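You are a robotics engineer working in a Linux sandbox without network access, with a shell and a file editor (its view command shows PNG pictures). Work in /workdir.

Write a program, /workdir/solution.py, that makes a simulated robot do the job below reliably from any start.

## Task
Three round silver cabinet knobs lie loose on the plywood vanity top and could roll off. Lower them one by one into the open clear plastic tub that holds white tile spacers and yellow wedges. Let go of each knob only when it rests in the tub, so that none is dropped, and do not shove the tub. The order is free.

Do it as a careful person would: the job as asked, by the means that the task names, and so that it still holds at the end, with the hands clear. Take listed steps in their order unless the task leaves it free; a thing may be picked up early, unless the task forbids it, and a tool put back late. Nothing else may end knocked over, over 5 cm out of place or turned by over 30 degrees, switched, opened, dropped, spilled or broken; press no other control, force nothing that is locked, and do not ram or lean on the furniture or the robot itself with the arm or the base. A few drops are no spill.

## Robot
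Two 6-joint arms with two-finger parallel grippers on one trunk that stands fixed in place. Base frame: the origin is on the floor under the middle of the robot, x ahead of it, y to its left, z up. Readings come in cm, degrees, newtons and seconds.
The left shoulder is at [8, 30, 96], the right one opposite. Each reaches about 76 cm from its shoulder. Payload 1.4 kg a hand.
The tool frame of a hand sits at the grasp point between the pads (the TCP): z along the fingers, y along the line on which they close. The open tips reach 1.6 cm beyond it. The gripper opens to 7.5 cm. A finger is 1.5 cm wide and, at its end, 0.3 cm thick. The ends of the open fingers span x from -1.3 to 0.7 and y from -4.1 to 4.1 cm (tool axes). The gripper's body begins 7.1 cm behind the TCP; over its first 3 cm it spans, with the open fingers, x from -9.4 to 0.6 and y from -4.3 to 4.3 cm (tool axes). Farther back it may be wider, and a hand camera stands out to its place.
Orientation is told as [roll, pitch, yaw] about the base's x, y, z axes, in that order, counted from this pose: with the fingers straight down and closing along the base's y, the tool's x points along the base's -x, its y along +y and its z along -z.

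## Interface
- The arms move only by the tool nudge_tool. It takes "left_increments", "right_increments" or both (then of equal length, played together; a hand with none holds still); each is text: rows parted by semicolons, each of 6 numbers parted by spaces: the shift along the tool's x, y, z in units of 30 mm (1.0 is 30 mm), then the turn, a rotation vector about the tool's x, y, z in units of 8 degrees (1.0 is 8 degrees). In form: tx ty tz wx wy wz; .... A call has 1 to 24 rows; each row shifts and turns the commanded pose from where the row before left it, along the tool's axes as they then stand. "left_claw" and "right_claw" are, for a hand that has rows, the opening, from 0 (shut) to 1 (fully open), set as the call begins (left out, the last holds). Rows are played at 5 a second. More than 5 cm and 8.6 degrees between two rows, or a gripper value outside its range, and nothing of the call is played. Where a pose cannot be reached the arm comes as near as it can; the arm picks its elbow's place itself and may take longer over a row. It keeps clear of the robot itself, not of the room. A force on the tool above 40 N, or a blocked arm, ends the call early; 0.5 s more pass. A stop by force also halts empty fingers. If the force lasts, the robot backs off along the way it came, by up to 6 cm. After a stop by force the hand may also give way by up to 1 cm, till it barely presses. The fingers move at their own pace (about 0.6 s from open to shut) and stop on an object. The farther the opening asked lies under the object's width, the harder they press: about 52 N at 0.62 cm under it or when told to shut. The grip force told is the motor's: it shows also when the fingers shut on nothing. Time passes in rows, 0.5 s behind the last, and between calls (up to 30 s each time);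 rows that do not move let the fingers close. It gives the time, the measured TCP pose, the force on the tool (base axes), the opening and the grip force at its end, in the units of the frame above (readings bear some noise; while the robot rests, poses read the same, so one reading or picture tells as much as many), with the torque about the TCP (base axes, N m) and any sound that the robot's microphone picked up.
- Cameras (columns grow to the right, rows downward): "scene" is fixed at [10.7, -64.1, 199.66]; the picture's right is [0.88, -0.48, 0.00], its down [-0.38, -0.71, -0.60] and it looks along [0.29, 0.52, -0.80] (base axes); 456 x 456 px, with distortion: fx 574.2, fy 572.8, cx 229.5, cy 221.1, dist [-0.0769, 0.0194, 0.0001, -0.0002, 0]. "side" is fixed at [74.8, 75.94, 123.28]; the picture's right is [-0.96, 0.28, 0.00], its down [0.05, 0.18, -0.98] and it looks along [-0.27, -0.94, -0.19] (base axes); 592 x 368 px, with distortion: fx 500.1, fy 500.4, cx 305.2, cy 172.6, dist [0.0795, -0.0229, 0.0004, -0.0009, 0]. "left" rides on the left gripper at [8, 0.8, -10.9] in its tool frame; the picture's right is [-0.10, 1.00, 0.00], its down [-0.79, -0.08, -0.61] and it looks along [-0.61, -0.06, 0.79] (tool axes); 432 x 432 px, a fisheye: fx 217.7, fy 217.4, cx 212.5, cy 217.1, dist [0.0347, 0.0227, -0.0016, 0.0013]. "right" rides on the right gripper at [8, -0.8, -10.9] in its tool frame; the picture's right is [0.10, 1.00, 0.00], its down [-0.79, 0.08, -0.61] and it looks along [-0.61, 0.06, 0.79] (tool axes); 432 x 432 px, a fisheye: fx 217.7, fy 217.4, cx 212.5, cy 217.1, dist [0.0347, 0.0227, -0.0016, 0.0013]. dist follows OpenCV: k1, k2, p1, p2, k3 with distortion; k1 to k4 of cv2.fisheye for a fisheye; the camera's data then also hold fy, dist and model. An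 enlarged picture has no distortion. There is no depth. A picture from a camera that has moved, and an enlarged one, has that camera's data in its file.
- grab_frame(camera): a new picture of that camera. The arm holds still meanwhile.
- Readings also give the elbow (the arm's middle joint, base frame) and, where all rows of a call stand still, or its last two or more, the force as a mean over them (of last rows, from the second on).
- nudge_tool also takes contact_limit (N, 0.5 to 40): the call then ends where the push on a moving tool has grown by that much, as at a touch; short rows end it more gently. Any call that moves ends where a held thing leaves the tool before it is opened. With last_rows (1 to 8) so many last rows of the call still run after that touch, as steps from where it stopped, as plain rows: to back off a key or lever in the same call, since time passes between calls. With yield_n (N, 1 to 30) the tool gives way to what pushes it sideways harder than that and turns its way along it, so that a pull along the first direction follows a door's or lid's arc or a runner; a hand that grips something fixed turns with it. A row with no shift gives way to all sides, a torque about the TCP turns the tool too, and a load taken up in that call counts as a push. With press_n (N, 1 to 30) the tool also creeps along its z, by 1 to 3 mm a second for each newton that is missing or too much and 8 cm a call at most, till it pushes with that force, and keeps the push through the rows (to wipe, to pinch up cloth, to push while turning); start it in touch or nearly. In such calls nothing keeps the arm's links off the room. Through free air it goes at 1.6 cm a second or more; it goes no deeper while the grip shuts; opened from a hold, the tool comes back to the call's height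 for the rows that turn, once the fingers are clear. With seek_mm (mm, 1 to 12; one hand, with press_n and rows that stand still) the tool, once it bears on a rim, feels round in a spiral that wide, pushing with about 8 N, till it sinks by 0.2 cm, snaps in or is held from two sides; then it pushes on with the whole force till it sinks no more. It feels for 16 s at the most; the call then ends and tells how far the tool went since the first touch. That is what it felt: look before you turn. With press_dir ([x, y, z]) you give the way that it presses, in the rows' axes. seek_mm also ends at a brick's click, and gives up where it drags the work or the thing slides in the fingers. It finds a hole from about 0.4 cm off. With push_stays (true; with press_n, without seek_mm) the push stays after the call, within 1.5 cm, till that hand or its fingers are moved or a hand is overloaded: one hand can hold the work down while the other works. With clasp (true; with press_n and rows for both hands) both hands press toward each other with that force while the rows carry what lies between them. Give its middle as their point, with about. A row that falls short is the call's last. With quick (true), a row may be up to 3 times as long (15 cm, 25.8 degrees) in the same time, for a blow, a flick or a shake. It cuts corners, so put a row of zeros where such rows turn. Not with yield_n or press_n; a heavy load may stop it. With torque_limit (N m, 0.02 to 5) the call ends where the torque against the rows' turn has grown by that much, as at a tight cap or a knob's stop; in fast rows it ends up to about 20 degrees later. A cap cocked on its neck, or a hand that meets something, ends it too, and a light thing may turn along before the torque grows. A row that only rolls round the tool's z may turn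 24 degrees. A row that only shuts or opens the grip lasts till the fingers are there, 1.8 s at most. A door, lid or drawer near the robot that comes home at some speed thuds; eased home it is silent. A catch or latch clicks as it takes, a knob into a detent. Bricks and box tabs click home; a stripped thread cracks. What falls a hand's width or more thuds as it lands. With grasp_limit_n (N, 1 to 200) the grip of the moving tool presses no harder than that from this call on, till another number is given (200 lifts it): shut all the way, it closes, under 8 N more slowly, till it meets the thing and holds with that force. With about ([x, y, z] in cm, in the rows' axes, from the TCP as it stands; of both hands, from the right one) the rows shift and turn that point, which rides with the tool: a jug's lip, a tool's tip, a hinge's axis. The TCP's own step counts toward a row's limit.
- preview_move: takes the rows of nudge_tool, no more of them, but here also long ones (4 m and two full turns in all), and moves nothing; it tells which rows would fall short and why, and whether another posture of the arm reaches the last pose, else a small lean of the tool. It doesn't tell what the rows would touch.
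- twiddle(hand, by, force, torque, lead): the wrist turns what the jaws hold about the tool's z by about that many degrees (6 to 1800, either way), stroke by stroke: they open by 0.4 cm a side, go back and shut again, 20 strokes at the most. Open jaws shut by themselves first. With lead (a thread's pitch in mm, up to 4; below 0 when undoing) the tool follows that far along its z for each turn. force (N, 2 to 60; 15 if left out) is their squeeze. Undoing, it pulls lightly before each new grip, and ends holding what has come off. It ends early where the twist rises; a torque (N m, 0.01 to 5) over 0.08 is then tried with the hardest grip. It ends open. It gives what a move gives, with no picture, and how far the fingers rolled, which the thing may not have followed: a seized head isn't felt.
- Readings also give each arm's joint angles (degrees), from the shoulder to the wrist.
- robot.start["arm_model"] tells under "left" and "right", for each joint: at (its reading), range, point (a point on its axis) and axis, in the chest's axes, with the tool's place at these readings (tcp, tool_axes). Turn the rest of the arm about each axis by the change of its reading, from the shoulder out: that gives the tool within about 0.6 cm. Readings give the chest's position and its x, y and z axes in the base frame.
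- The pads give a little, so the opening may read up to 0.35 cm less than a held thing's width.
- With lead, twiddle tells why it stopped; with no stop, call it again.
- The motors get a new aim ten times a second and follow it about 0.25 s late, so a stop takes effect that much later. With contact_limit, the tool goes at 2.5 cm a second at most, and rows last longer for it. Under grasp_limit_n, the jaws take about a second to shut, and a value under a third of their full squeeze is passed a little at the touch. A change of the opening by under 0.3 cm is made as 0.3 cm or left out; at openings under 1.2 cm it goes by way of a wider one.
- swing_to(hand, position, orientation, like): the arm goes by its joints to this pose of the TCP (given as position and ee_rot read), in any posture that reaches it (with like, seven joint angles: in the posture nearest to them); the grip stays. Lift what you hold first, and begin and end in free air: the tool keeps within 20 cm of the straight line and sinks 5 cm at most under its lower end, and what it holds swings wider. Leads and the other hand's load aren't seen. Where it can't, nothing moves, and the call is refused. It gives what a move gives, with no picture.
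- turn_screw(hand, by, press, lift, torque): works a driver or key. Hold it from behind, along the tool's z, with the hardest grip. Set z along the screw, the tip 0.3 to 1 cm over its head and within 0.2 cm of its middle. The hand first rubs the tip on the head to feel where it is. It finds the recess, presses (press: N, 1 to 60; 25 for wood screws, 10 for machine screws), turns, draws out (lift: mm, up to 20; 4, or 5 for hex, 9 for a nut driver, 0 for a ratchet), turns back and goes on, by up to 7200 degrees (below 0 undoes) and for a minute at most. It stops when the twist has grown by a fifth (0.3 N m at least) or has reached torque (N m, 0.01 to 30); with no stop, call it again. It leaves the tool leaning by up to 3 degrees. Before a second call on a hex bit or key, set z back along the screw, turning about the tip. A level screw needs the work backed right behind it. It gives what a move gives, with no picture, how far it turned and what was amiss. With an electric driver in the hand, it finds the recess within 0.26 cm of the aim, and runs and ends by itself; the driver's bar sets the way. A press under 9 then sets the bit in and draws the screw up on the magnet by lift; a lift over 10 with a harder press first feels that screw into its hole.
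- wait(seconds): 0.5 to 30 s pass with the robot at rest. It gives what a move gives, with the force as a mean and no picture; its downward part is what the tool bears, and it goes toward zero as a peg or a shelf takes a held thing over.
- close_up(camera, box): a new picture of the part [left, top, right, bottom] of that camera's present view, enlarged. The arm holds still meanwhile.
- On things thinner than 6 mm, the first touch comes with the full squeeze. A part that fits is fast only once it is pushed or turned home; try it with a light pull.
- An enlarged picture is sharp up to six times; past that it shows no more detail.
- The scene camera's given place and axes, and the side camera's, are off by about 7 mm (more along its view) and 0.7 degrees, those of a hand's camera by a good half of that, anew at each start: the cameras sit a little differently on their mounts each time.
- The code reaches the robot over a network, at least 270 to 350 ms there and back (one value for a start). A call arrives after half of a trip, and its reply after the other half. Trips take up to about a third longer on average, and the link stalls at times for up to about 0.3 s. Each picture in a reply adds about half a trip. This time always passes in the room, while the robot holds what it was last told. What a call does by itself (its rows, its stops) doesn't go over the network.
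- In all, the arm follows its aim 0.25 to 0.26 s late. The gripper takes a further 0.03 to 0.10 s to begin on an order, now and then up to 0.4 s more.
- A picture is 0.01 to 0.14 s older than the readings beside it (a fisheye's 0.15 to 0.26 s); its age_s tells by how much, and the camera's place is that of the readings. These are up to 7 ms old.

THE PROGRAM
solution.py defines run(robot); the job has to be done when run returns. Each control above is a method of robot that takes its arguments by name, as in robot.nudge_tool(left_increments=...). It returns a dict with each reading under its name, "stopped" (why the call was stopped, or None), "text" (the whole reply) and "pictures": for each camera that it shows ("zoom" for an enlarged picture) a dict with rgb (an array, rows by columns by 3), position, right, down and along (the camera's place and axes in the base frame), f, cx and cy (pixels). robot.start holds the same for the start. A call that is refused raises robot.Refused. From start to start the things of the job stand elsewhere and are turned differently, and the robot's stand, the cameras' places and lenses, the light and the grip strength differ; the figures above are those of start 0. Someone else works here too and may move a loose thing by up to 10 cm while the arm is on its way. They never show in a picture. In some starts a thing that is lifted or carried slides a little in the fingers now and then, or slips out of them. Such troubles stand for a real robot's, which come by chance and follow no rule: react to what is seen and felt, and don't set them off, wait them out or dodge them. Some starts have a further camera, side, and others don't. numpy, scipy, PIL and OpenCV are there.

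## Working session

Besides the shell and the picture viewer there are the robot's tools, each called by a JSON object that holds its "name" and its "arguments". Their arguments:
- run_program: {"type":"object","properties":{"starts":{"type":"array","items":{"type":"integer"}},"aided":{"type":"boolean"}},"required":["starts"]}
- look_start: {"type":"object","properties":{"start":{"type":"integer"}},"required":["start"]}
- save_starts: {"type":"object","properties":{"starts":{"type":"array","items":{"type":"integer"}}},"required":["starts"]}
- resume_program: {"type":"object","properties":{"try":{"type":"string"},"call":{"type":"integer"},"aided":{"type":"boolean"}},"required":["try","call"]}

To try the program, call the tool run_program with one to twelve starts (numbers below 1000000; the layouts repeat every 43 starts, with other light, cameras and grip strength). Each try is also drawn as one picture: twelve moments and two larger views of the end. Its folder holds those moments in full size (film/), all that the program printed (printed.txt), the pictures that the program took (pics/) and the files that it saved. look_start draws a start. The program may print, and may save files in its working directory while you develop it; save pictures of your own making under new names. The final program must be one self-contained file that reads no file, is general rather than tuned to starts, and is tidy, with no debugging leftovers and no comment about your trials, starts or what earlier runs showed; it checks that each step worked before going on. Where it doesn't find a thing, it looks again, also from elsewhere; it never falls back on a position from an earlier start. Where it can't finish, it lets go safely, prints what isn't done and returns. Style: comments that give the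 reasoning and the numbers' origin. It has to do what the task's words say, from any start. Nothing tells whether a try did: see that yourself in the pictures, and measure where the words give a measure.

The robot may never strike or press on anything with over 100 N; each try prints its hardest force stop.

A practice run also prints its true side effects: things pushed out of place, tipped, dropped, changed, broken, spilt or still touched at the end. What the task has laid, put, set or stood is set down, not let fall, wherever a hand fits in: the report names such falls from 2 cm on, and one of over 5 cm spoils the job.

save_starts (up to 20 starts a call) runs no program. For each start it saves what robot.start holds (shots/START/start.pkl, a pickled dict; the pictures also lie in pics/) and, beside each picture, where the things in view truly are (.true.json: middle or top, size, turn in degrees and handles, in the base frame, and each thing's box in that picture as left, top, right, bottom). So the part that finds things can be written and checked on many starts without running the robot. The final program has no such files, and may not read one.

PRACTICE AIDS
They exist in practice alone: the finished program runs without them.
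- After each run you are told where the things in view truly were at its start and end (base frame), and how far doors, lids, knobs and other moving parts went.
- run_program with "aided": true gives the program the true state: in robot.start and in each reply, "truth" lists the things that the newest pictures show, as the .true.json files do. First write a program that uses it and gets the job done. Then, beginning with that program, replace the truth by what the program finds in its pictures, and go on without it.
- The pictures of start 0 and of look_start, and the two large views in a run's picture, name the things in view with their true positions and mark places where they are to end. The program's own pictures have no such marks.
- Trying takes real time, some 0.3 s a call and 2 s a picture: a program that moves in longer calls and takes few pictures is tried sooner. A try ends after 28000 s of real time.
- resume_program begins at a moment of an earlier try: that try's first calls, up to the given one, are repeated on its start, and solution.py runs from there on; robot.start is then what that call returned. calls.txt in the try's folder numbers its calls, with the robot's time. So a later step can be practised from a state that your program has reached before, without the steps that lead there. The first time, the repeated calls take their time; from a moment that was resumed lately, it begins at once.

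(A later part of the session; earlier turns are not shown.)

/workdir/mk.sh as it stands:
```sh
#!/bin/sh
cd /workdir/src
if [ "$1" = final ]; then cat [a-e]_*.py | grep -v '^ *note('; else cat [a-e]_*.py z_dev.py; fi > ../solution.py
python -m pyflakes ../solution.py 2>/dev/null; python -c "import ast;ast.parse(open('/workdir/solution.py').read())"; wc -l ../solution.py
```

```bash
cd /workdir; sed -n 1,290p src/e_job.py
```

```text
# ---------------------------------------------------------------------------------------- the job

KNOB_MATCH = 0.3  # a knob scores 0.4 to 0.65, the edges of other things up to 0.25
TUB_MATCH = 0.25  # the wedges score 0.4 to 0.7, a fit that is off by one of them up to 0.25
CREEP = 0.16  # three times the hand's scatter fore and aft; a touch of under 1 N slides it so far ahead
STALL = 1.6  # friction alone holds the hand up to 1 cm above its command
ROUNDS = 18  # three knobs, a slide for each, and room for setbacks


def apart(one, other):
    return np.linalg.norm((one.place(KNOB_MIDDLE) - other.place(KNOB_MIDDLE))[:2])


def count_near(knob, others, distance):
    return sum(apart(knob, other) < distance for other in others)


def best_of(ratings):
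    return np.max(list(ratings.values()), axis=0)


def on_pads(knob, slack=0.0):
    """Whether a knob, given in the hand's frame, lies where the pads take it, or within the slack of that.

    A standing knob's rim is only 0.4 cm up, where the pads' corners are 0.5 cm wide."""
    x, y, z = grip_point(knob)
    return x < slack - 0.13 and z < slack + 0.03 and x > z - 1.0 and abs(y) < 0.45


def right_width(knob, width):
    """Closed on that knob, the fingers read up to 0.35 cm too little; on its taper, still less."""
    return (KNOB_PROFILE[-1, 1] if endwise(knob) else KNOB_WIDTH) - 0.45 < width < KNOB_WIDTH + 0.25


class Job:
    def __init__(self, robot):
        self.scene = Camera(robot, "scene")
        self.arms = [Arm(robot, name) for name in ("left", "right")]
        self.room = Room()
        self.hidden = []  # the loose knobs that only a hand camera has seen
        self.visits = []  # the knobs that an arm has gone for, where they stood then
        self.misses = []  # those of them that it did not find there
        self.origin = None  # a pose above where the knob in hand was taken from

    @property
    def missing(self):
        return max(KNOB_COUNT - len(self.room.stowed) - len(self.room.loose), 0)

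    def run(self):
        for _ in range(ROUNDS):
            try:
                if self.room.box is None:
                    self.park()
                self.survey()
                task = self.choose()
                if task is None:
                    break
                self.visits.append(copy.copy(task.knob))
                plan = self.approach(task)
                if task.taker is None:
                    self.pick(task.arm, task.knob, plan)
                    self.stow(task.arm)
                elif task.stance is RAKE:
                    self.rake(task.arm, task.knob, plan)
                else:
                    self.push(task.arm, task.knob, plan)
            except Setback as setback:
                print(f"Setback: {setback}.")
            finally:
                for arm in self.arms:
                    self.withdraw(arm)
        self.report()

    def report(self):
        print(f"{len(self.room.stowed)} of {KNOB_COUNT} knobs were set down in the tub.")
        for knob in self.room.loose:
            print(f"Not done: a knob is still on the vanity, at x {knob.at[0]:.0f}, y {knob.at[1]:.0f}.")
        if self.room.tub is None:
            print("Not done: the tub was not found.")
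        elif self.missing:
            print("Not done: a knob is neither set down nor on the vanity. If it slipped, it may lie in the tub.")

    # Moving

    def park(self):
        for arm in self.arms:
            measured = arm.find_fingers()
            # The hands start just in front of the vanity's edge and below it, so they rise first.
            for via in (arm.hand.moved(UP * (arm.gate.at - arm.hand.at)), arm.gate, arm.home):
                arm.move(via, step=3)
            if not measured:
                arm.find_fingers()
            note("mount", arm.name, measured, arm.mount.at - arm.told_mount.at)

    def travel(self, arm, goal):
        for via in plan_route(arm, self.room, goal):
            note("via", arm.name, via)
            arm.doubt = max(arm.doubt, min(ARM_DOUBT, arm.doubt + 0.1 * np.linalg.norm(via.at - arm.hand.at)))
            arm.move(via, step=3 if arm.held is None else 2)
            arm.settle(via.at, 0.8)

    def rise(self, arm, height):
        """Up, and away from a wall next to them, until the fingers and their load are so high over the vanity."""
        bottom = arm.hand.at[2] if arm.held is None else min(arm.hand.at[2], lowest_point(arm.hand @ arm.held))
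        if bottom < TOP + height - 0.5:
            goal = arm.linkage.raised(arm.hand, TOP + height - bottom).moved(self.room.berth(arm.hand.at))
            arm.move(goal)
            arm.settle(goal.at, 0.8)

    def get_clear(self, arm):
        in_tub = self.room.inside_tub(arm.hand.at) > -2.5 and arm.hand.at[2] > TOP + 1
        self.rise(arm, TUB_HEIGHT + RIM_HOVER if in_tub else PICK_HOVER)

    def go_back(self, arm):
        """Carry the held knob to above where it came from."""
        if np.linalg.norm((arm.hand.at - self.origin.at)[:2]) > 3:
            self.get_clear(arm)
            self.travel(arm, self.origin)

    def withdraw(self, arm):
        """Take the arm home. A knob that it still holds is first put down where it came from, or else right below."""
        for may_carry in (True, True, False):
            try:
                if arm.held is not None and may_carry:
                    self.go_back(arm)
                if arm.held is not None:
                    self.set_back(arm)
                if self.room.box is not None and np.linalg.norm(arm.hand.at - arm.home.at) > 6:
                    self.get_clear(arm)
                    self.travel(arm, arm.home)
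                return
            except Setback as setback:
                print(f"Setback: {setback}.")

    # Finding things from afar

    def survey(self):
        """Find the box, the tub and the loose knobs; with the hand cameras what the scene camera lacks."""
        view = self.scene.look()
        rough, _ = find_box(view)
        box, quality = find_box(self.scene.close_up(rough.at + BOX_HEIGHT * UP, 14))
        if self.room.box is None or quality > 0.5:  # 0.7 to 0.9 with the whole lid in sight
            self.room.box = box
        note("box", box, quality)
        self.find_tub(self.scene, view)
        earlier, self.room.loose = self.room.loose, []
        self.find_knobs(self.scene, view)
        # A knob that the scene camera doesn't show stays on the list until a hand finds it gone.
        self.hidden = [knob for knob in earlier if not count_near(knob, self.room.loose, 4.5)][: self.missing]
        self.room.loose += self.hidden
        for outwards, arm in itertools.product((-25, 10), self.arms):
            if self.room.tub is not None and not self.missing:
                return
            self.look_around(arm, outwards)

    def look_around(self, arm, outwards):
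        """From high above the front edge, with the fingers out of its way, a hand camera sees all the top."""
        try:
            self.travel(arm, arm.outstretched(outwards, 36, 27, 46))
            view = arm.look()
            if self.room.tub is None:
                self.find_tub(arm, view)
            self.hidden += self.find_knobs(arm, view)
        except Setback as setback:
            print(f"Setback: {setback}.")
        self.withdraw(arm)

    def find_tub(self, camera, view):
        known = self.room.tub
        guesses = guess_tub(view, known)
        if not guesses:
            return False
        near = camera.close_up(guesses[0].place(TubShape.middle), 11)
        tub, quality = match_tub(near, guesses, self.room.stowed, tilt=0.7)
        tub = on_vanity(near, tub, TubShape.middle)
        note("tub", camera.name, tub, quality)
        # Knobs shift and hide the wedges, so the first sight holds unless the tub has clearly been moved.
        if known is None or not tub_stayed(view, known) or (quality > 0.4 and tub.angle_to(known) > 12):
            self.room.tub = tub
        return True

    def find_knobs(self, camera, view):
        """Check knob-like blobs in close-ups until no knob is missing; gives the new ones."""
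        found = []
        guesses = [guess for guess in knob_candidates(view) if self.room.inside_tub(guess.at) < 0]
        for rank, guess in enumerate(guesses):
            # Even with all knobs in the tub, the likeliest blob is checked.
            if rank and not self.missing:
                break
            # A knob that has rolled up to the tub mirrors it and merges with it, so it ranks and scores lower.
            beside_tub = self.room.off_tub(guess.at) < BERTH
            if rank >= 10 and not beside_tub:
                continue
            near = camera.close_up(guess.place(KNOB_MIDDLE), 7)
            if camera is self.scene:
                knob, quality = match_knob(near, attitudes(guess), 1.2)
                knob = on_vanity(near, knob, KNOB_MIDDLE)
            else:  # the hand's slant is in doubt, so the knob's size tells the range better
                knob, quality = match_knob(near, attitudes(guess), 1.2, (0.88, 1.0, 1.12))
                knob = resting(knob)
            note("candidate", camera.name, knob, quality)
            matches = quality > KNOB_MATCH + (-0.03 if beside_tub else 0.03)
            known = count_near(knob, self.room.loose, 2.5 if camera is self.scene else 5)
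            refuted = count_near(knob, self.misses, 1.5) >= 2
            if matches and not known and not refuted and not self.shows_in_tub(near, knob):
                self.room.loose.append(knob)
                found.append(knob)
        return found

    def shows_in_tub(self, view, knob):
        """A knob in the tub stands higher, so when it is taken to rest on the vanity it may come out behind the tub."""
        stowed = [self.room.tub @ other for other in self.room.stowed]
        point = knob.place(KNOB_WAIST)
        return self.room.inside_tub(point) > 0 or in_line(view.pose.at, point, stowed)

    # Deciding

    def options(self):
        """For each loose knob that can be got at: the tasks that may serve, with their ratings of the spots."""
        model = Pose.standing(0, 0)
        held = grip_pose(model, aimed(0, PICK_TILT)).inverse() @ model
        drops = {arm: plan_drops(arm, self.room, held, SPOTS).score for arm in self.arms}

        def rating(score, taker):
            # Near a knob the hand knows the box and the tub only through the scene camera: 0.4 cm less well.
            return np.minimum(score - 0.4, drops[taker]) + 0.1 * (score - ROOMY)

        for knob in self.room.loose:
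            picks = {arm: plan_pick(arm, self.room, knob).score for arm in self.arms}
            ratings = {Task(arm, knob, GRIP, None): rating(picks[arm], arm) for arm in self.arms}
            if best_of(ratings).max() < 0.6:
                for arm, stance, taker in itertools.product(self.arms, (GRIP, RAKE), self.arms):
                    if picks[taker] < 1 and (stands(knob) if stance is RAKE else arm is not taker):
                        task = Task(arm, knob, stance, taker)
                        ratings[task] = rating(plan_task(self.room, task).score, taker) - 0.2
            note("ways", knob, [(t.arm.name[0], t.taker and (t.stance.opening, t.taker.name[0]), round(float(r.max()), 2)) for t, r in ratings.items()])
            if np.isfinite(best_of(ratings).max()):
                yield ratings

    def choose(self):
        """The next task, if there is one."""
        options = list(self.options())[:KNOB_COUNT] if self.room.tub is not None and self.room.loose else []
        if not options:
            return None
        choices = []
        for ratings, spot in zip(options, allot([best_of(ratings) for ratings in options])):
            task = max(ratings, key=lambda task: (ratings[task][spot], ratings[task].max()))
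            # A knob that gave trouble waits, and far spots come first, so that no hand reaches over a knob.
            tries = count_near(task.knob, self.visits, 2)
            reach = np.linalg.norm(self.room.tub.place(SPOTS[spot]) - task.arm.linkage.base)
            note("task", task.knob, task.arm.name, task.taker and task.stance.opening, SPOTS[spot], tries, reach)
            choices.append((task, (-tries, task.taker is not None, reach)))
        return max(choices, key=by_score)[0]

    # Taking a knob

    def match_near(self, arm, knob, reach):
        view = arm.close_up(knob.place(KNOB_MIDDLE), 2.2 + reach)
        seen, quality = match_knob(view, [knob], reach, 1 + np.linspace(-0.12, 0.12, 5))
        if quality < KNOB_MATCH + 0.05:
            # It may have rolled or toppled. Among so many guesses, chance matches score a little higher.
            other, score = match_knob(view, attitudes(knob), reach, (0.92, 1.0, 1.08))
            note("other", other, score, quality)
            seen, quality = max((seen, quality), (other, score - 0.05), key=by_score)
        note("sight", arm.name, seen, quality, arm.hand)
        if quality < KNOB_MATCH:
            self.miss(arm, knob)
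        return seen

    def miss(self, arm, knob):
        arm.doubt = SCENE_DOUBT  # the hand may as well be out of place as the knob
        self.room.loose.remove(knob)
        self.misses.append(self.visits[-1])
        raise Setback("the knob is not where it was")

    def sight_knob(self, arm, knob, reach):
        """Look at a knob on the vanity, and correct its pose and the hand's height and slant."""
        seen = self.match_near(arm, knob, reach)
        if self.room.inside_tub(seen.place(KNOB_WAIST)) > 1 + arm.doubt:  # it shows through the wall
            self.miss(arm, knob)
        found = arm.learn(seen)
        knob.at, knob.axes = found.at, found.axes

    def align_with_scene(self, arm, knob):
        """Find the hand's error by a knob that the scene camera has placed, or by the tub if that is near."""
        by_tub = self.room.off_tub(knob.at) < BERTH + 1 and self.sight_tub(arm)
        if knob in self.hidden:
            return
```

```bash
cd /workdir; sed -n 290,570p src/e_job.py; cat dev/rel2.py; cat dev/pl.sh; cat dev/calls.py
```

```text
            return
        seen = self.match_near(arm, knob, arm.doubt + 2 * by_tub + 1)
        nearest = min(self.room.loose, key=lambda other: apart(other, seen))
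        if by_tub:
            # Seen flat through the wall, the wedges' range is a centimetre in doubt: the smaller gap holds.
            if self.room.off_tub(seen.place(KNOB_WAIST)) < self.room.off_tub(nearest.place(KNOB_WAIST)):
                return
            arm.doubt = ARM_DOUBT
        if apart(nearest, seen) > 2 and count_near(knob, self.visits, 1) == 1:
            # So great an error may as well be a knob that has been moved since.
            if match_knob(self.scene.close_up(nearest.place(KNOB_MIDDLE), 7), [nearest], 0.5)[1] < KNOB_MATCH:
                raise Setback("the knob may have been moved")
        arm.learn(seen, nearest)
        note("learnt", arm.offset, np.degrees(Rotation.from_matrix(arm.twist).as_rotvec()))
        for other in self.arms:
            if other.doubt == SCENE_DOUBT:
                other.offset, other.doubt = arm.offset * [1, 1, 0], 2.5

    def plan(self, task):
        plan = plan_task(self.room, task)
        if not np.isfinite(plan.score):
            raise Setback("the knob is out of this arm's reach after all")
        note("pick", task.arm.name, plan.hand, plan.score, plan.strokes)
        return plan

    def approach(self, task):
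        """Bring the fingers to just above the knob, and give the plan as it stands then."""
        arm, knob, stance, _ = task
        arm.open(stance.opening)
        hover = self.plan(task).hover
        lookout = plan_lookout(arm, self.room, hover, (0, 3, 6, 9))
        if not np.allclose(lookout.at, hover.at):
            self.travel(arm, lookout)
            self.align_with_scene(arm, knob)
        for attempt in range(3):
            plan = self.plan(task)
            if attempt and np.linalg.norm(plan.hover.at - arm.hand.at) < 3 and plan.hover.angle_to(arm.hand) < 10:
                break
            self.travel(arm, plan.hover)
            if attempt == 0:
                self.align_with_scene(arm, knob)
            self.sight_knob(arm, knob, arm.doubt + 2.5)
        # At half the height the tips are still above the knob, and its place is seen to a millimetre.
        self.hover_over(arm, knob, stance.pose(knob, plan.hand.axes).towards(plan.hover, 0.5))
        return plan

    def hover_over(self, arm, knob, goal):
        arm.move(goal)
        arm.settle(np.r_[goal.at[:2], arm.hand.at[2]], 0.25)
        self.sight_knob(arm, knob, 1.2)

    def straddle(self, arm, knob, axes):
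        """Set the fingertips down beside the knob. They don't slide on the vanity, so they aim from above it."""
        for _ in range(4):
            self.hover_over(arm, knob, arm.linkage.raised(grip_pose(knob, axes), 1.2))
            goal = grip_pose(knob, axes)
            arm.move(goal)
            arm.settle(goal.at, 0.22)
            self.sight_knob(arm, knob, 1.0)
            note("rim", grip_point(arm.hand.inverse() @ knob), arm.hand.at - grip_pose(knob, axes).at, arm.lead)
            if on_pads(arm.hand.inverse() @ knob):
                return
        raise Setback("the fingers did not get round the knob")

    def push(self, arm, knob, plan):
        for _ in range(plan.strokes):
            self.straddle(arm, knob, plan.hand.axes)
            arm.settle(arm.hand.at + 0.25 * UP, 0.15)  # or the fingertips would stick on the vanity
            touch = arm.hand.at + (PICK_OPENING - KNOB_WIDTH) / 2 * plan.way
            goal = touch + STROKE * plan.way
            arm.shift(goal - arm.hand.at)
            arm.settle(goal, 0.5)
            knob.at = knob.at + max((arm.hand.at - touch) @ plan.way, 0) * plan.way
            self.sight_knob(arm, knob, 1.8)
        arm.move(grip_pose(knob, plan.hand.axes))

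    def rake(self, arm, knob, plan):
        """Draw a knob back along the vanity with the fingers as a fork. They don't close on it."""
        self.hover_over(arm, knob, arm.linkage.raised(rake_pose(knob, plan.hand.axes), 1.2))
        hooked = rake_pose(knob, plan.hand.axes)
        arm.move(hooked)
        arm.settle(hooked.at, 0.25)
        note("hook", arm.hand.inverse() @ knob, arm.hand.at - hooked.at, arm.lead)
        # The hand sinks as it is drawn back, so it goes by half strokes and is set right after each.
        for half in range(1, 2 * plan.strokes + 1):
            before, goal = arm.hand.at, hooked.at + half * STROKE / 2 * plan.way
            arm.shift(goal - before)
            note("drawn", arm.hand.at - goal, arm.lead)
            arm.settle(goal, 0.3)
            knob.at = knob.at + (arm.hand.at - before) * [1, 1, 0]
            self.sight_knob(arm, knob, 1.8)
            note("raked", (knob.at - arm.hand.at) @ turned("Z", bearing(-plan.way)), arm.lead)
        arm.open(RAKE.opening + 1)  # or the knob might stay wedged in the fork

    def sight_held(self, arm):
        """Measure how the knob sits in the fingers; it may have slid, swung square to the pads, or rolled."""
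        knob, closing = arm.hand @ arm.held, arm.hand.axes[:, 1]
        likely = [np.zeros(3)]
        if endwise(arm.held):
            likely.append(np.cross(knob.axes[:, 2], closing) * np.sign(knob.axes[:, 2] @ closing))
        # Its rings look alike, so a roll (by 0.3 radians here) is believed only where nothing else matches.
        rolls = [0.3 * side * axis for axis in (closing, np.cross(closing, UP)) for side in (1, -1)]
        view = arm.close_up(knob.place(KNOB_MIDDLE), 3.2)
        # The fingers hide part of the outline, so less of a match will do where the knob is likely to be.
        for turns, least in ((likely, 0.8 * KNOB_MATCH), (rolls, 1.1 * KNOB_MATCH)):
            guesses = [knob.turned_about(grip_point(knob, arm.hand.axes), spun(turn)) for turn in turns]
            seen, quality = match_knob(view, guesses, 0.8, (0.95, 1.0, 1.05))
            held = arm.hand.inverse() @ seen
            note("held", grip_point(held), np.degrees(np.arccos(seen.axes[:, 2] @ knob.axes[:, 2])), quality, arm.width)
            if quality > least and abs(grip_point(held)[1]) < 0.3:
                arm.held = held
                return

    def pick(self, arm, knob, plan):
        self.straddle(arm, knob, plan.hand.axes)
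        arm.shut(SOFT_GRIP)
        note("shut", arm.width)
        # The pads give 0.05 cm more under the firm grip. More than that, and a low rim is creeping off them.
        least = arm.width - 0.09 if stands(knob) else 0

        def holds(held):
            return arm.width > least and right_width(held, arm.width)

        if holds(arm.hand.inverse() @ knob):
            arm.shut(FIRM_GRIP)
            note("shut", arm.width)
        if not holds(arm.hand.inverse() @ knob):
            arm.open(PICK_OPENING)
            raise Setback("the fingers did not close squarely on the knob")
        arm.held = arm.hand.inverse() @ knob
        self.origin = arm.linkage.raised(arm.hand, 5).moved(self.room.berth(arm.hand.at))
        self.room.loose.remove(knob)
        self.rise(arm, 2)
        self.sight_held(arm)
        if not holds(arm.held) or not on_pads(arm.held, 0.15):
            raise Setback("the grip was too poor to carry the knob")

    # Setting it down

    def descend(self, arm, floor):
        """Lower the held knob until it bears on something, and tell its height over the floor then.

        The force readings are too coarse to feel a touch, and the stretched arm wavers up and down by
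        half a centimetre. But fore and aft it is steady, until a touch bends the soft wrist."""
        ahead = heading_of(arm.hand.axes)
        leads = []
        while True:
            gap = lowest_point(arm.hand @ arm.held) - floor
            leads.append(arm.lead)
            bend = np.median(leads, axis=0) - arm.lead
            note("lower", arm.hand.at, arm.lead, gap, bend @ ahead)
            if gap < -2:  # deeper than the spacers give
                return np.inf
            # Where no touch is expected yet it takes a clearer sign, and where one is overdue a fainter one.
            if bend @ ahead > CREEP * np.interp(gap, [-0.2, 0.6], [0.4, 1.6]) or arm.lead[2] < -STALL:
                if bend[2] > 0.25:  # take off the pressure that has built up, but not so much that the knob lifts
                    arm.shift((bend[2] - 0.1) * UP)
                note("eased", arm.hand.at, arm.lead, lowest_point(arm.hand @ arm.held) - floor - gap)
                return gap
            arm.shift(-np.clip(gap / 3, 0.2, 1.0) * UP)

    def set_back(self, arm):
        """Put the held knob down on the vanity, straight below."""
        self.descend(arm, TOP)
        self.room.loose.append(resting(arm.hand @ arm.held))
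        arm.open(PICK_OPENING)

    def sight_tub(self, arm):
        """Correct the hand's pose by the wedges, if they are seen well enough where they are expected."""
        slant = 1.5 + arm.doubt  # the hand's slant is off by about a degree more for each cm of doubt
        seen, quality = match_tub(arm.look(), [self.room.tub], self.room.stowed, slant)
        note("tub sight", seen, quality, self.room.tub, arm.hand, arm.doubt)
        reach = max(arm.doubt, ARM_DOUBT) + 1.2  # the last sight may have been that much off too
        error = np.linalg.norm(seen.at - self.room.tub.at)
        likely = error < reach and seen.angle_to(resting(seen)) < 2.5 * slant
        # Wedges that a knob has pushed apart still match a little, so a larger correction needs a better match.
        if quality < TUB_MATCH + 0.04 * error or not likely:
            return False
        arm.doubt = reach
        self.room.tub = arm.learn(seen, self.room.tub)
        note("learnt", arm.offset, np.degrees(Rotation.from_matrix(arm.twist).as_rotvec()))
        return True

    def choose_spot(self, arm, barred):
        rating = plan_drops(arm, self.room, arm.held, SPOTS).score
        for spot in barred:
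            rating = rating - 0.15 * crowding(SPOTS, spot)
        others = [best_of(ratings) for ratings in self.options()]
        if others:  # a knob that is set down near the arm would be in the way of the later ones
            reach = np.linalg.norm(self.room.tub.place(SPOTS) - arm.linkage.base, axis=1)
            rating = rating + 0.03 * (reach - reach.mean())
        if not np.isfinite(rating.max()):
            raise Setback("no spot in the tub is in reach")
        return SPOTS[allot([rating] + others[: KNOB_COUNT - 1])[0]]

    def plan_drop(self, arm, spot):
        """The best way to set the held knob down at the spot or next to it, and the height of its support."""
        near = SPOTS[np.linalg.norm((SPOTS - spot)[:, :2], axis=1) < 1.1]
        plans = plan_drops(arm, self.room, arm.held, near)
        best = np.argmax(plans.score - 0.8 * np.linalg.norm(near - spot, axis=1))
        note("drop", near[best], plans.hand[best], plans.hover[best], plans.score[best])
        if not np.isfinite(plans.score[best]):
            raise Setback("the spot in the tub is out of reach after all")
        return plans.hand[best], plans.hover[best], TOP + near[best][2]

    def look_into_tub(self, arm, spot):
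        """Right above the tub the camera looks past the wedges, so the hand first looks from short of it."""
        _, hover, _ = self.plan_drop(arm, spot)
        self.travel(arm, plan_lookout(arm, self.room, hover, (8, 6, 4, 0)))
        self.sight_held(arm)
        return self.sight_tub(arm)

    def lower_into_tub(self, arm, spot, tolerance):
        for attempt in range(3):
            goal, hover, floor = self.plan_drop(arm, spot)
            if attempt and np.linalg.norm(hover.at - arm.hand.at) < 1.5 and hover.angle_to(arm.hand) < 12:
                break
            self.travel(arm, hover)
            self.sight_tub(arm)
        for share in (0.9, 0.6, 0.35):
            via = goal.towards(hover, share)
            arm.move(via, step=0.7)
            arm.settle(np.r_[via.at[:2], arm.hand.at[2]], 0.25)
            if share < 0.9:
                self.sight_tub(arm)
        self.sight_held(arm)
        if self.descend(arm, floor) > tolerance:
            raise Setback("the knob did not come to rest on the wedges")

    def stow(self, arm):
        barred = []
        # The touch comes within 0.4 cm of the expected height, unless the wedges have been shifted.
        for tolerance in (0.4, 0.55, 0.7, 0.85):
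            try:
                barred.append(self.choose_spot(arm, barred))
                if self.look_into_tub(arm, barred[-1]):
                    barred[-1] = self.choose_spot(arm, barred[:-1])  # the hand's error is known better now
                elif len(barred) == 1 and not tub_stayed(self.scene.look(), self.room.tub):
                    raise Setback("the tub is not seen where it was")
                self.lower_into_tub(arm, barred[-1], tolerance)
                break
            except Setback as setback:
                if arm.held is None:
                    raise
                print(f"Setback: {setback}.")
            # Back where the knob came from, the arm is out of the cameras' way.
            self.go_back(arm)
            tub = self.room.tub
            if not self.find_tub(self.scene, self.scene.look()):
                self.find_tub(arm, arm.look())
            if self.room.tub is not tub:
                barred = []
        else:
            raise Setback("the knob could not be set down in the tub")
        knob = arm.hand @ arm.held
        arm.open(RELEASE_OPENING, rise=0.8)  # or the empty fingers would sink on, and lever up a wedge
        note("opened", arm.hand.at, arm.lead)
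        self.room.stowed.append(self.room.tub.inverse() @ knob)
        self.get_clear(arm)
        self.sight_stowed(arm, knob)
        note("look", self.scene.close_up(self.room.tub.at, 11) and 0)

    def sight_stowed(self, arm, knob):
        """See where the knob just released has settled, so that the next ones keep off it."""
        level = UP * (lowest_point(knob) - TOP)
        guesses = [guess.moved(level) for guess in attitudes(knob)]
        seen, quality = match_knob(arm.close_up(knob.place(KNOB_MIDDLE), 4), guesses, 1.2, (0.95, 1.0, 1.05))
        note("stowed", knob, seen, quality)
        if quality > KNOB_MATCH and apart(seen, knob) < 2.5:
            self.room.stowed[-1] = self.room.tub.inverse() @ seen


def run(robot):
    Job(robot).run()
import numpy as np
HAND='left'
def show(robot,tag,s):
    T={}
    for cam in (HAND,'scene'):
        r=robot.grab_frame(camera=cam)
        for t in r['truth']:
            if 'wedge' in t['name'] or ('knob' in t['name'] and t['centre'][2]>91.2): T[(t['name'][-5:],*np.round(t['centre'],0))]=(t['centre'],t['tilt'])
    print(tag,s[HAND+'_position'],s[HAND+'_force'],s[HAND+'_joint angles'][1:5],(s['stopped'] or '')[:30],'|',' '.join('%s%s%s'%(k[0][0],*v) for k,v in sorted(T.items())))
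UPROW=np.array([-0.20792,-0.00268,-0.16154,0.02025,-0.08289,-0.02470])/0.8
def go(robot,ups,claw=None):
    rows=';'.join(' '.join('%.5f'%x for x in UPROW*u) for u in ups)
    kw={} if claw is None else {HAND+'_claw':claw/7.5}
    return robot.nudge_tool(**{HAND+'_increments':rows},**kw)
def run(robot):
    s=robot.start
    STEPS
#!/bin/sh
# compact log: truth only when it changes; no candidates unless asked
python - "$@" <<'P'
import sys,re,glob
d=sorted(glob.glob('/workdir/runs/*'+sys.argv[1]))[-1]; skip=sys.argv[2].split(',') if len(sys.argv)>2 else ['candidate','option']
last=set(); n=''
for l in open(d+'/notes.txt'):
    l=l.rstrip()
    m=re.match(r'#(\d+) (scene|left|right|None)(.*)',l)
    if m:
        n=m.group(1); items=re.findall(r"\('(...)', \[(.*?)\], (.*?)\)",m.group(3)); new=[i for i in items if i not in last]
        last|=set(items)
        if new: print('  TRUE',' '.join('%s[%s]%s'%i for i in new))
        continue
    if 'TEXT' in l and ' None ["' in l and 'out of reach' not in l and 'sound' not in l and l.count('"')<=2 and "joints allow" in l and l.rstrip().endswith(']"]'): continue
    w=l.split()
    if w and w[0] in skip: continue
    print(n,re.sub(r' +',' ',l)[:210])
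P
import sys,pickle,glob,numpy as np
d=sorted(glob.glob('/workdir/runs/*'+sys.argv[1]))[-1]; a,b=int(sys.argv[2]),int(sys.argv[3]); L=pickle.load(open(d+'/log.pkl','rb')); n=0
for e in L[1:]:
    if e[0]=='note': continue
    n+=1
    if a<=n<=b:
        r=e[2]; h='left' if any('left' in k for k in e[1]) or e[1].get('camera')=='left' else 'right'
        if e[0]=='nudge_tool':
            rows=np.array([[float(x) for x in q.split()] for q in e[1][h+'_increments'].split(';')])
            print(n,r['clock'],h,len(rows),(rows.sum(0)*[3,3,3,8,8,8]).round(2),e[1].get(h+'_claw',''),'->',r[h+'_position'],r[h+'_ee_rot'],'F',r[h+'_force'],'w',r[h+'_gripper_width'],r[h+'_joint angles'],(r['stopped'] or '')[:20])
        else:
            T=r.get('truth') or []
            print(n,e[0],e[1].get('camera'),[(t['name'][-5:],t['centre'],t['tilt']) for t in T if 'knob' in t['name'] or 'wedge' in t['name'] or 'tub' in t['name']])
```

```bash
cd /workdir; python dev/calls.py 062_start163 180 206 | cut -c1-260; cat runs/064*/printed.txt | cut -c1-400; cat runs/063*/printed.txt | cut -c1-400; tail -12 solution.py
```

```text
180 257.6 left 7 [-6.77  0.68 -6.27  0.16  0.29 -0.25]  -> [56.4, 14.92, 105.13] [7.1, -47.4, -60.9] F [-10.6, 0.2, -5.3] w 2.82 [10.3, 31.6, 0.0, 56.7, 51.9, 60.9, -36.7] 
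181 259.0 left 3 [ 0.73  0.05  0.91  0.67  0.91 -0.63]  -> [56.62, 14.91, 104.23] [6.1, -46.9, -60.1] F [0.4, 0.1, 1.6] w 2.82 [10.3, 32.6, 0.0, 56.8, 51.7, 60.8, -36.7] 
182 262.4 left 13 [ -4.27 -10.72   5.18 -36.23 -11.92 -30.82]  -> [56.09, 2.08, 103.33] [0.7, -60.5, -9.6] F [-5.1, 3.7, -2.9] w 2.82 [34.5, 28.4, 0.0, 75.2, 18.6, 112.2, 13.0] 
183 close_up left [(' knob', [57.3, 2.5, 101.5], 18), ('c tub', [61.5, 1.0, 93.5], 0), (' knob', [61.4, -1.8, 93.9], 7), (' knob', [48.2, 10.1, 90.8], 0), ('wedge', [56.7, 1.6, 92.2], 0), ('wedge', [59.1, 0.7, 92.2], 0), ('wedge', [61.4, 0.7, 92.2], 0)]
184 grab_frame left [(' knob', [57.3, 2.5, 101.6], 18), ('c tub', [61.5, 1.0, 93.5], 0), (' knob', [61.4, -1.8, 93.9], 7), (' knob', [48.2, 10.1, 90.8], 0), ('wedge', [56.7, 1.6, 92.2], 0), ('wedge', [59.1, 0.7, 92.2], 0), ('wedge', [61.4, 0.7, 92.2], 0)]
185 269.3 left 11 [-3.77 -0.29  6.1   1.39  2.15 -2.43]  -> [63.37, 0.47, 103.92] [-4.7, -59.0, -4.5] F [-11.1, 5.5, -5.4] w 2.82 [30.9, 52.6, 0.0, 32.3, 37.7, 107.8, 13.9] 
186 grab_frame left [(' knob', [63.9, 0.8, 101.6], 16), ('c tub', [61.5, 1.0, 93.5], 0), (' knob', [61.4, -1.8, 93.9], 7), (' knob', [48.2, 10.1, 90.8], 0), ('wedge', [63.9, 1.3, 92.2], 0), ('wedge', [61.4, 0.7, 92.2], 0), ('wedge', [66.3, 1.1, 92.2], 0), ('we
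187 grab_frame left [(' knob', [64.0, 0.8, 101.7], 16), ('c tub', [61.5, 1.0, 93.5], 0), (' knob', [61.4, -1.8, 93.9], 7), (' knob', [48.2, 10.1, 90.8], 0), ('wedge', [63.9, 1.3, 92.2], 0), ('wedge', [61.4, 0.7, 92.2], 0), ('wedge', [66.3, 1.1, 92.2], 0), ('we
188 271.7 left 2 [ 0.03  0.8   0.73 -0.15  0.06  0.23]  -> [64.04, 1.06, 103.85] [-5.5, -59.2, -3.5] F [-8.9, 4.9, -3.7] w 2.82 [29.9, 53.7, 0.0, 30.5, 38.0, 107.1, 13.8] 
189 273.3 left 4 [ 1.94  0.2   1.26 -0.48  1.96  0.63]  -> [64.12, 1.25, 100.47] [-2.9, -56.1, -5.6] F [5.0, -3.5, 2.4] w 2.82 [29.7, 55.1, 0.0, 33.6, 37.0, 107.0, 13.8] 
190 grab_frame left [(' knob', [64.6, 1.5, 98.3], 13), ('c tub', [61.5, 1.0, 93.5], 0), (' knob', [61.4, -1.8, 93.9], 7), (' knob', [48.2, 10.1, 90.8], 0), ('wedge', [63.9, 1.3, 92.2], 0), ('wedge', [66.3, 1.1, 92.2], 0), ('wedge', [61.4, 0.7, 92.2], 0), ('wed
191 276.2 left 7 [ 0.95  0.1   1.38 -0.01  1.66 -0.08]  -> [64.76, 1.17, 99.88] [-3.3, -55.6, -5.5] F [-11.1, 5.7, -3.2] w 2.82 [29.3, 59.6, 0.0, 26.0, 40.4, 106.3, 13.7] 
192 grab_frame left [(' knob', [64.6, 1.8, 97.6], 12), ('c tub', [61.5, 1.0, 93.5], 0), (' knob', [61.4, -1.8, 93.9], 7), (' knob', [48.2, 10.1, 90.8], 0), ('wedge', [63.9, 1.3, 92.2], 0), ('wedge', [66.3, 1.1, 92.2], 0), ('wedge', [61.4, 0.7, 92.2], 0), ('wed
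193 close_up left [(' knob', [64.7, 1.8, 97.8], 13), ('c tub', [61.5, 1.0, 93.5], 0), (' knob', [61.4, -1.8, 93.9], 7), (' knob', [48.2, 10.1, 90.8], 0), ('wedge', [63.9, 1.3, 92.2], 0), ('wedge', [66.3, 1.1, 92.2], 0), ('wedge', [61.4, 0.7, 92.2], 0), ('wedge
194 close_up left [(' knob', [64.7, 1.8, 97.8], 13), ('c tub', [61.5, 1.0, 93.5], 0), (' knob', [61.4, -1.8, 93.9], 7), (' knob', [48.2, 10.1, 90.8], 0), ('wedge', [63.9, 1.3, 92.2], 0), ('wedge', [66.3, 1.1, 92.2], 0), ('wedge', [61.4, 0.7, 92.2], 0), ('wedge
195 279.4 left 3 [ 0.78  0.01  0.6  -0.2   0.83  0.25]  -> [64.87, 1.12, 99.55] [-3.3, -55.4, -5.6] F [-10.2, 5.8, -3.5] w 2.82 [29.3, 60.4, 0.0, 25.1, 40.7, 106.2, 13.8] 
196 280.6 left 2 [ 0.64  0.01  0.49 -0.16  0.67  0.2 ]  -> [64.86, 1.16, 98.09] [-2.2, -54.1, -6.4] F [-18.5, 9.6, -5.1] w 2.82 [29.3, 61.2, 0.0, 25.9, 40.5, 106.2, 13.7] 
197 281.6 left 1 [ 0.26  0.    0.2  -0.07  0.27  0.08]  -> [64.68, 1.34, 96.78] [-1.2, -52.3, -7.3] F [-5.3, 2.6, -2.6] w 2.82 [29.2, 62.3, 0.0, 25.8, 41.5, 106.1, 13.7] 
198 282.6 left 1 [ 0.16  0.    0.12 -0.04  0.17  0.05]  -> [64.74, 1.28, 96.8] [-1.3, -52.6, -7.2] F [-5.5, 2.0, -1.6] w 2.82 [29.2, 62.4, 0.0, 25.5, 41.3, 106.1, 13.7] 
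199 283.6 left 1 [ 0.16  0.    0.12 -0.04  0.17  0.05]  -> [64.97, 1.14, 96.28] [-1.3, -52.6, -7.1] F [7.7, -4.6, 2.3] w 2.82 [29.2, 63.2, 0.0, 25.2, 40.7, 106.1, 13.7] 
200 284.9 left 1 [-0.62 -0.01 -0.48  0.16 -0.66 -0.2 ] 0.5066666666666666 -> [64.43, 1.42, 94.61] [0.4, -50.1, -8.4] F [-8.0, 3.5, -4.4] w 3.81 [29.3, 63.7, 0.0, 26.5, 41.7, 106.2, 13.8] stopped in row 1 (le
201 286.9 left 6 [-4.11 -0.09 -3.09  1.14 -4.92 -1.4 ]  -> [64.65, 1.15, 100.77] [-3.8, -56.3, -5.2] F [9.5, -5.5, 2.9] w 3.81 [29.4, 58.7, 0.0, 26.2, 40.4, 106.3, 13.7] 
202 288.5 left 4 [ 0.73  0.17  0.38 -0.17  0.7   0.21]  -> [64.56, 1.4, 100.16] [-3.5, -55.8, -5.3] F [7.9, -4.4, 2.3] w 3.81 [29.2, 56.9, 0.0, 30.7, 38.1, 106.2, 13.7] 
203 290.6 left 4 [-8.09 -0.14 -6.08  2.41 -9.17 -2.95]  -> [63.42, 2.2, 110.42] [-12.9, -64.6, 3.0] F [-10.7, 6.1, -5.4] w 3.81 [29.1, 47.2, 0.0, 31.7, 36.9, 106.2, 13.7] 
204 294.1 left 13 [  9.86  23.45 -13.95 -20.28  19.55 -24.56]  -> [44.31, 23.66, 106.05] [-17.6, -39.4, 33.2] F [-0.6, 0.8, -1.3] w 3.81 [10.9, -2.6, 0.0, 96.5, 44.9, 101.8, 33.4] 
205 297.5 left 13 [ -0.79  36.63  -1.09 -25.61  24.69 -31.01]  -> [20.22, 51.33, 99.5] [-3.3, -8.7, 62.1] F [-1.4, -3.9, -3.5] w 3.81 [-58.7, -2.1, 0.0, 102.4, 70.7, 87.2, 3.4] 
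206 298.7 left 2 [-0.05  0.44 -0.77  0.08 -1.85 -0.  ]  -> [19.7, 51.59, 99.99] [-3.2, -9.9, 62.0] F [0.5, 0.0, -0.3] w 3.81 [-59.8, -3.1, 0.0, 102.2, 70.8, 87.2, 2.2] 
rise only [64.84, 1.19, 97.22] [-19.8, 12.1, -6.3] [61.7, 0.0, 26.4, 40.3]  |  [61.4, -1.7, 93.9]7  [64.4, 2.1, 93.9]9 w[59.1, 0.7, 92.2]0 w[61.4, 0.7, 92.2]0 w[63.9, 1.3, 92.2]0 w[66.3, 1.1, 92.2]0
[-0.2] [64.75, 1.33, 95.82] [5.9, -4.1, -1.5] [63.2, 0.0, 25.7, 41.3] None
[-0.2] [64.89, 1.17, 96.37] [2.3, -1.2, -0.2] [63.1, 0.0, 25.1, 41.0] None
[-0.2] [64.97, 1.11, 97.22] [-9.1, 4.9, -2.0] [62.2, 0.0, 25.7, 40.4] None
[0.8] [64.56, 1.32, 95.47] [12.5, -6.4, 2.3] [62.7, 0.0, 27.2, 40.7] stopped in row 1 (left hand): the force on the tool passed its limit at 40 N (the readings are from after the stop); the commanded pose is now the measured one
[-0.4] [64.67, 1.24, 96.24] [2.2, -2.7, 1.1] [62.1, 0.0, 27.1, 40.4] None
[-0.2] [64.61, 1.2, 95.97] [-5.2, 3.2, -0.5] [61.7, 0.0, 28.6, 39.6] None
[1.0, 1.0, 1.0] [64.34, 1.32, 98.33] [8.1, -4.2, 0.6] [60.6, 0.0, 26.0, 42.0] None
[-1.0] [64.33, 1.26, 98.1] [-1.2, 1.7, -0.8] [60.9, 0.0, 25.7, 42.2] None
[1.0] [64.2, 1.48, 98.05] [-31.7, 17.2, -12.2] [60.4, 0.0, 26.5, 42.4] None
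[-1.0] [63.9, 1.6, 96.33] [-5.4, 3.1, -0.4] [61.6, 0.0, 26.8, 43.2] None
[-0.3] [64.23, 1.55, 96.07] [8.4, -5.7, 3.1] [62.0, 0.0, 27.0, 42.2] None
[1.0, 1, 1] [63.85, 1.62, 96.8] [12.2, -6.6, 1.4] [61.2, 0.0, 26.6, 43.5] None
open [64.64, 1.29, 96.09] [-14.4, 9.1, -4.9] [62.6, 0.0, 26.4, 41.1]  |  [61.4, -1.8, 93.9]7  [64.7, 1.9, 93.7]5 w[59.1, 0.7, 92.2]0 w[61.4, 0.7, 92.2]0 w[63.8, 1.4, 92.2]2 w[66.2, 1.1, 92.2]4
[64.65, 1.29, 96.08] [-14.6, 8.0, -5.5]
[64.65, 1.29, 96.08] [-14.1, 8.1, -4.8]
[64.65, 1.29, 96.08] [-14.3, 7.8, -4.8]
up [64.71, 1.3, 100.57] [8.8, -4.5, 2.3] [59.0, 0.0, 25.7, 40.7]  |  [61.4, -1.7, 93.9]7  [64.6, 1.9, 93.7]6 w[59.1, 0.7, 92.2]0 w[61.4, 0.7, 92.2]0 w[63.8, 1.4, 92.2]0 w[66.1, 1.1, 92.2]7
            if 'wedge' in t['name'] or ('knob' in t['name'] and t['centre'][2]>91.2): T[(t['name'][-5:],*np.round(t['centre'],0))]=(t['centre'],t['tilt'])
    print(tag,s[HAND+'_position'],s[HAND+'_force'],s[HAND+'_joint angles'][1:5],(s['stopped'] or '')[:30],'|',' '.join('%s%s%s'%(k[0][0],*v) for k,v in sorted(T.items())))
UPROW=np.array([-0.20792,-0.00268,-0.16154,0.02025,-0.08289,-0.02470])/0.8
def go(robot,ups,claw=None):
    rows=';'.join(' '.join('%.5f'%x for x in UPROW*u) for u in ups)
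    kw={} if claw is None else {HAND+'_claw':claw/7.5}
    return robot.nudge_tool(**{HAND+'_increments':rows},**kw)
def run(robot):
    s=robot.start
    s=go(robot,[0.8]); show(robot,'rise only',s)
    for u in ([-0.2],[-0.2],[-0.2],[0.8],[-0.4],[-0.2],[1.0,1.0,1.0],[-1.0],[1.0],[-1.0],[-0.3],[1.0,1,1]):
        s=go(robot,u); print(u,s['left_position'],s['left_force'],s['left_joint angles'][1:5],s['stopped'])
```

```bash
cd /workdir; ./mk.sh; cat dev/lib.py; cat dev/c6.py; ls runs | tr '\n' ' '
```

```text
1802 ../solution.py
import glob

for _f in ('a_head','b_vision','c_arm','d_plan'): exec(compile(open(f'/workdir/src/{_f}.py').read(),_f,'exec'))
from common import *
np.set_printoptions(precision=2,suppress=True,linewidth=200)
def overlay(shape,pose,half=None,size=500,extra=None):
    v=shape.view; P,uv,n=shape.drawn(pose); c=(uv.min(0)+uv.max(0))/2; h=(uv.max(0)-uv.min(0)).max()*0.7 if half is None else half*v.scale(pose.at); k=size/2/h
    M=np.array([[k,0,size/2-k*c[0]],[0,k,size/2-k*c[1]]]); im=cv2.warpAffine(v.rgb.astype(np.uint8),M,(size,size),flags=cv2.INTER_CUBIC)
    for u,m in zip((uv-c)*k+size/2,n):
        cv2.circle(im,tuple(int(round(x)) for x in u),2,(0,255,0),-1); cv2.line(im,tuple(int(round(x)) for x in u),tuple(int(round(x)) for x in u+5*m),(0,0,255),1)
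    if extra is not None:
        for u in (v.project(extra)-c)*k+size/2: cv2.circle(im,tuple(int(round(x)) for x in u),1,(255,0,255),-1)
    return im
def rim(pose,inset=0,z=7.8):
    h=TUB_HALF-inset; r=TUB_CORNER-inset; P=[]
    for k,(sx,sy) in enumerate(((1,1),(-1,1),(-1,-1),(1,-1))):
        for a in np.linspace(k*90,k*90+90,6): P.append([(h[0]-r)*sx+r*math.cos(math.radians(a)),(h[1]-r)*sy+r*math.sin(math.radians(a)),z])
    P=np.array(P); Q=np.roll(P,-1,0); out=[]
    for a,b in zip(P,Q): out+=list(np.linspace(a,b,max(2,int(np.linalg.norm(a-b)/0.5))))
    return pose.place(np.array(out))
"""every logged release (runs >= 030): true spot in the tub frame, heading in the tub frame, how far it sank, wedge shift"""
import sys; sys.path.insert(0,'/workdir/dev')
from lib import *
rows=[]
for d in sorted(glob.glob('/workdir/runs/0*')):
    if int(os.path.basename(d)[:3])<30 or not os.path.exists(d+'/log.pkl'): continue
    try: L=pickle.load(open(d+'/log.pkl','rb'))
    except Exception: continue
    P=None; heldk=None; drop=None; pend=None; lowers=[]; n=0; scq=None; last=None
    for e in L:
        if e[0]=='note':
            if e[1]=='drop': drop=e[2]; lowers=[]
            if e[1]=='lower': lowers.append(e[2])
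            if e[1]=='stowed' and P is not None and heldk is not None and lowers:
                pend=dict(run=os.path.basename(d),n=n,plan=drop[0],hand=drop[1],held=heldk,lowers=lowers,P=P); n+=1
            if e[1]=='look' and pend:
                pend['after']=last; rows.append(pend); pend=None
            if e[1]=='tub' and rows and rows[-1]['run']==os.path.basename(d) and 'q' not in rows[-1] and e[2][0]=='scene': rows[-1]['q']=e[2][2]
            continue
        T=e[-1].get('truth') or []
        tt=[t for t in T if 'tub' in t['name']]
        if tt: P=Pose.standing(*tt[0]['centre'][:2],tt[0]['yaw'])
        if P is None or not e[-1].get('pictures'): continue
        K=[(P.local(np.array(t['centre'])),t['tilt']) for t in T if 'knob' in t['name']]
        K=[k for k in K if np.all(np.abs(k[0][:2])<7)]
        hi=[k for k in K if k[0][2]>5.2]
        if hi: heldk=hi[0]
        if pend is not None or True:
            if K and heldk is not None and not hi:
                last=min(K,key=lambda k:np.linalg.norm((k[0]-heldk[0])[:2]))
out=[]
for r in rows:
    h=r['hand']; 
    try: z=r['P'].axes.T@h[1][:,2]
    except Exception: continue
    head=np.degrees(np.arctan2(z[1],z[0]))
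    a=r['after']
    out.append((r['run'],r['n'],r['plan'][0],r['plan'][1],r['held'][0][0],r['held'][0][1],r['held'][1],head,a[0][2],a[1],r['lowers'][-1][2],r['lowers'][-1][3],r.get('q',np.nan)))
pickle.dump(out,open('/workdir/dev/c6.pkl','wb'))
print(len(out))
for o in out:
    if o[8]<3.55 or o[9]>30 or o[12]<0.3: print('%s %d plan %.1f %.1f true %.1f %.1f t%d head %4d -> z %.1f t%d gap %.2f creep %.2f q %.2f'%o)
002_start0 003_start0 004_start0 005_start1 005_start18 006_start1 006_start2 006_start3 007_start1 007_start18 007_start2 007_start3 007_start4 007_start8 008_start1 009_start0 010_start1 010_start2 010_start4 011_start2 012_start2 013_start2 014_start2 015_start13 015_start19 015_start2 015_start6 016_start2 017_start2 018_start0 018_start16 018_start3 018_start5 019_start0 020_start0 020_start14 020_start16 020_start7 021_start0 021_start14 021_start16 021_start19 021_start6 021_start9 022_start14 023_start14 024_start0 025_start14 026_start14 026_start19 026_start5 026_start9 027_start1 027_start10 027_start2 027_start3 027_start4 027_start8 028_start11 028_start12 028_start13 028_start15 028_start17 028_start18 029_start18 030_start18 031_start18 032_start43 032_start48 032_start52 032_start55 032_start57 032_start62 033_start48 034_start105 034_start48 034_start55 034_start57 034_start86 034_start95 035_start48 036_start44 036_start45 036_start46 036_start47 036_start49 036_start50 036_start51 036_start53 037_start54 037_start56 037_start58 037_start59 037_start60 037_start61 037_start87 037_start91 038_start97 039_start101 039_start102 039_start129 039_start130 039_start138 039_start148 039_start92 039_start99 040_start20 040_start21 040_start22 040_start23 040_start24 040_start25 041_start20 041_start22 041_start25 042_start25 043_start25 044_start25 046_start22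 047_start22 048_start22 049_start111 049_start63 049_start64 049_start65 049_start66 049_start68 051_start103 051_start104 051_start108 051_start132 051_start134 051_start154 051_start93 051_start98 052_start26 052_start27 052_start28 052_start29 052_start30 053_start215 053_start216 053_start217 053_start219 053_start221 053_start223 053_start224 053_start225 053_start226 053_start228 053_start229 053_start230 054_start231 054_start234 054_start235 054_start236 054_start237 054_start238 054_start239 054_start241 054_start242 054_start243 054_start244 054_start245 055_start31 055_start32 055_start33 055_start34 055_start35 055_start36 056_start32 057_start32 058_start32 059_start32 060_start65 060_start75 060_start77 061_start32 062_start108 062_start118 062_start120 062_start161 062_start163 062_start236 063_start163 064_start163 
```

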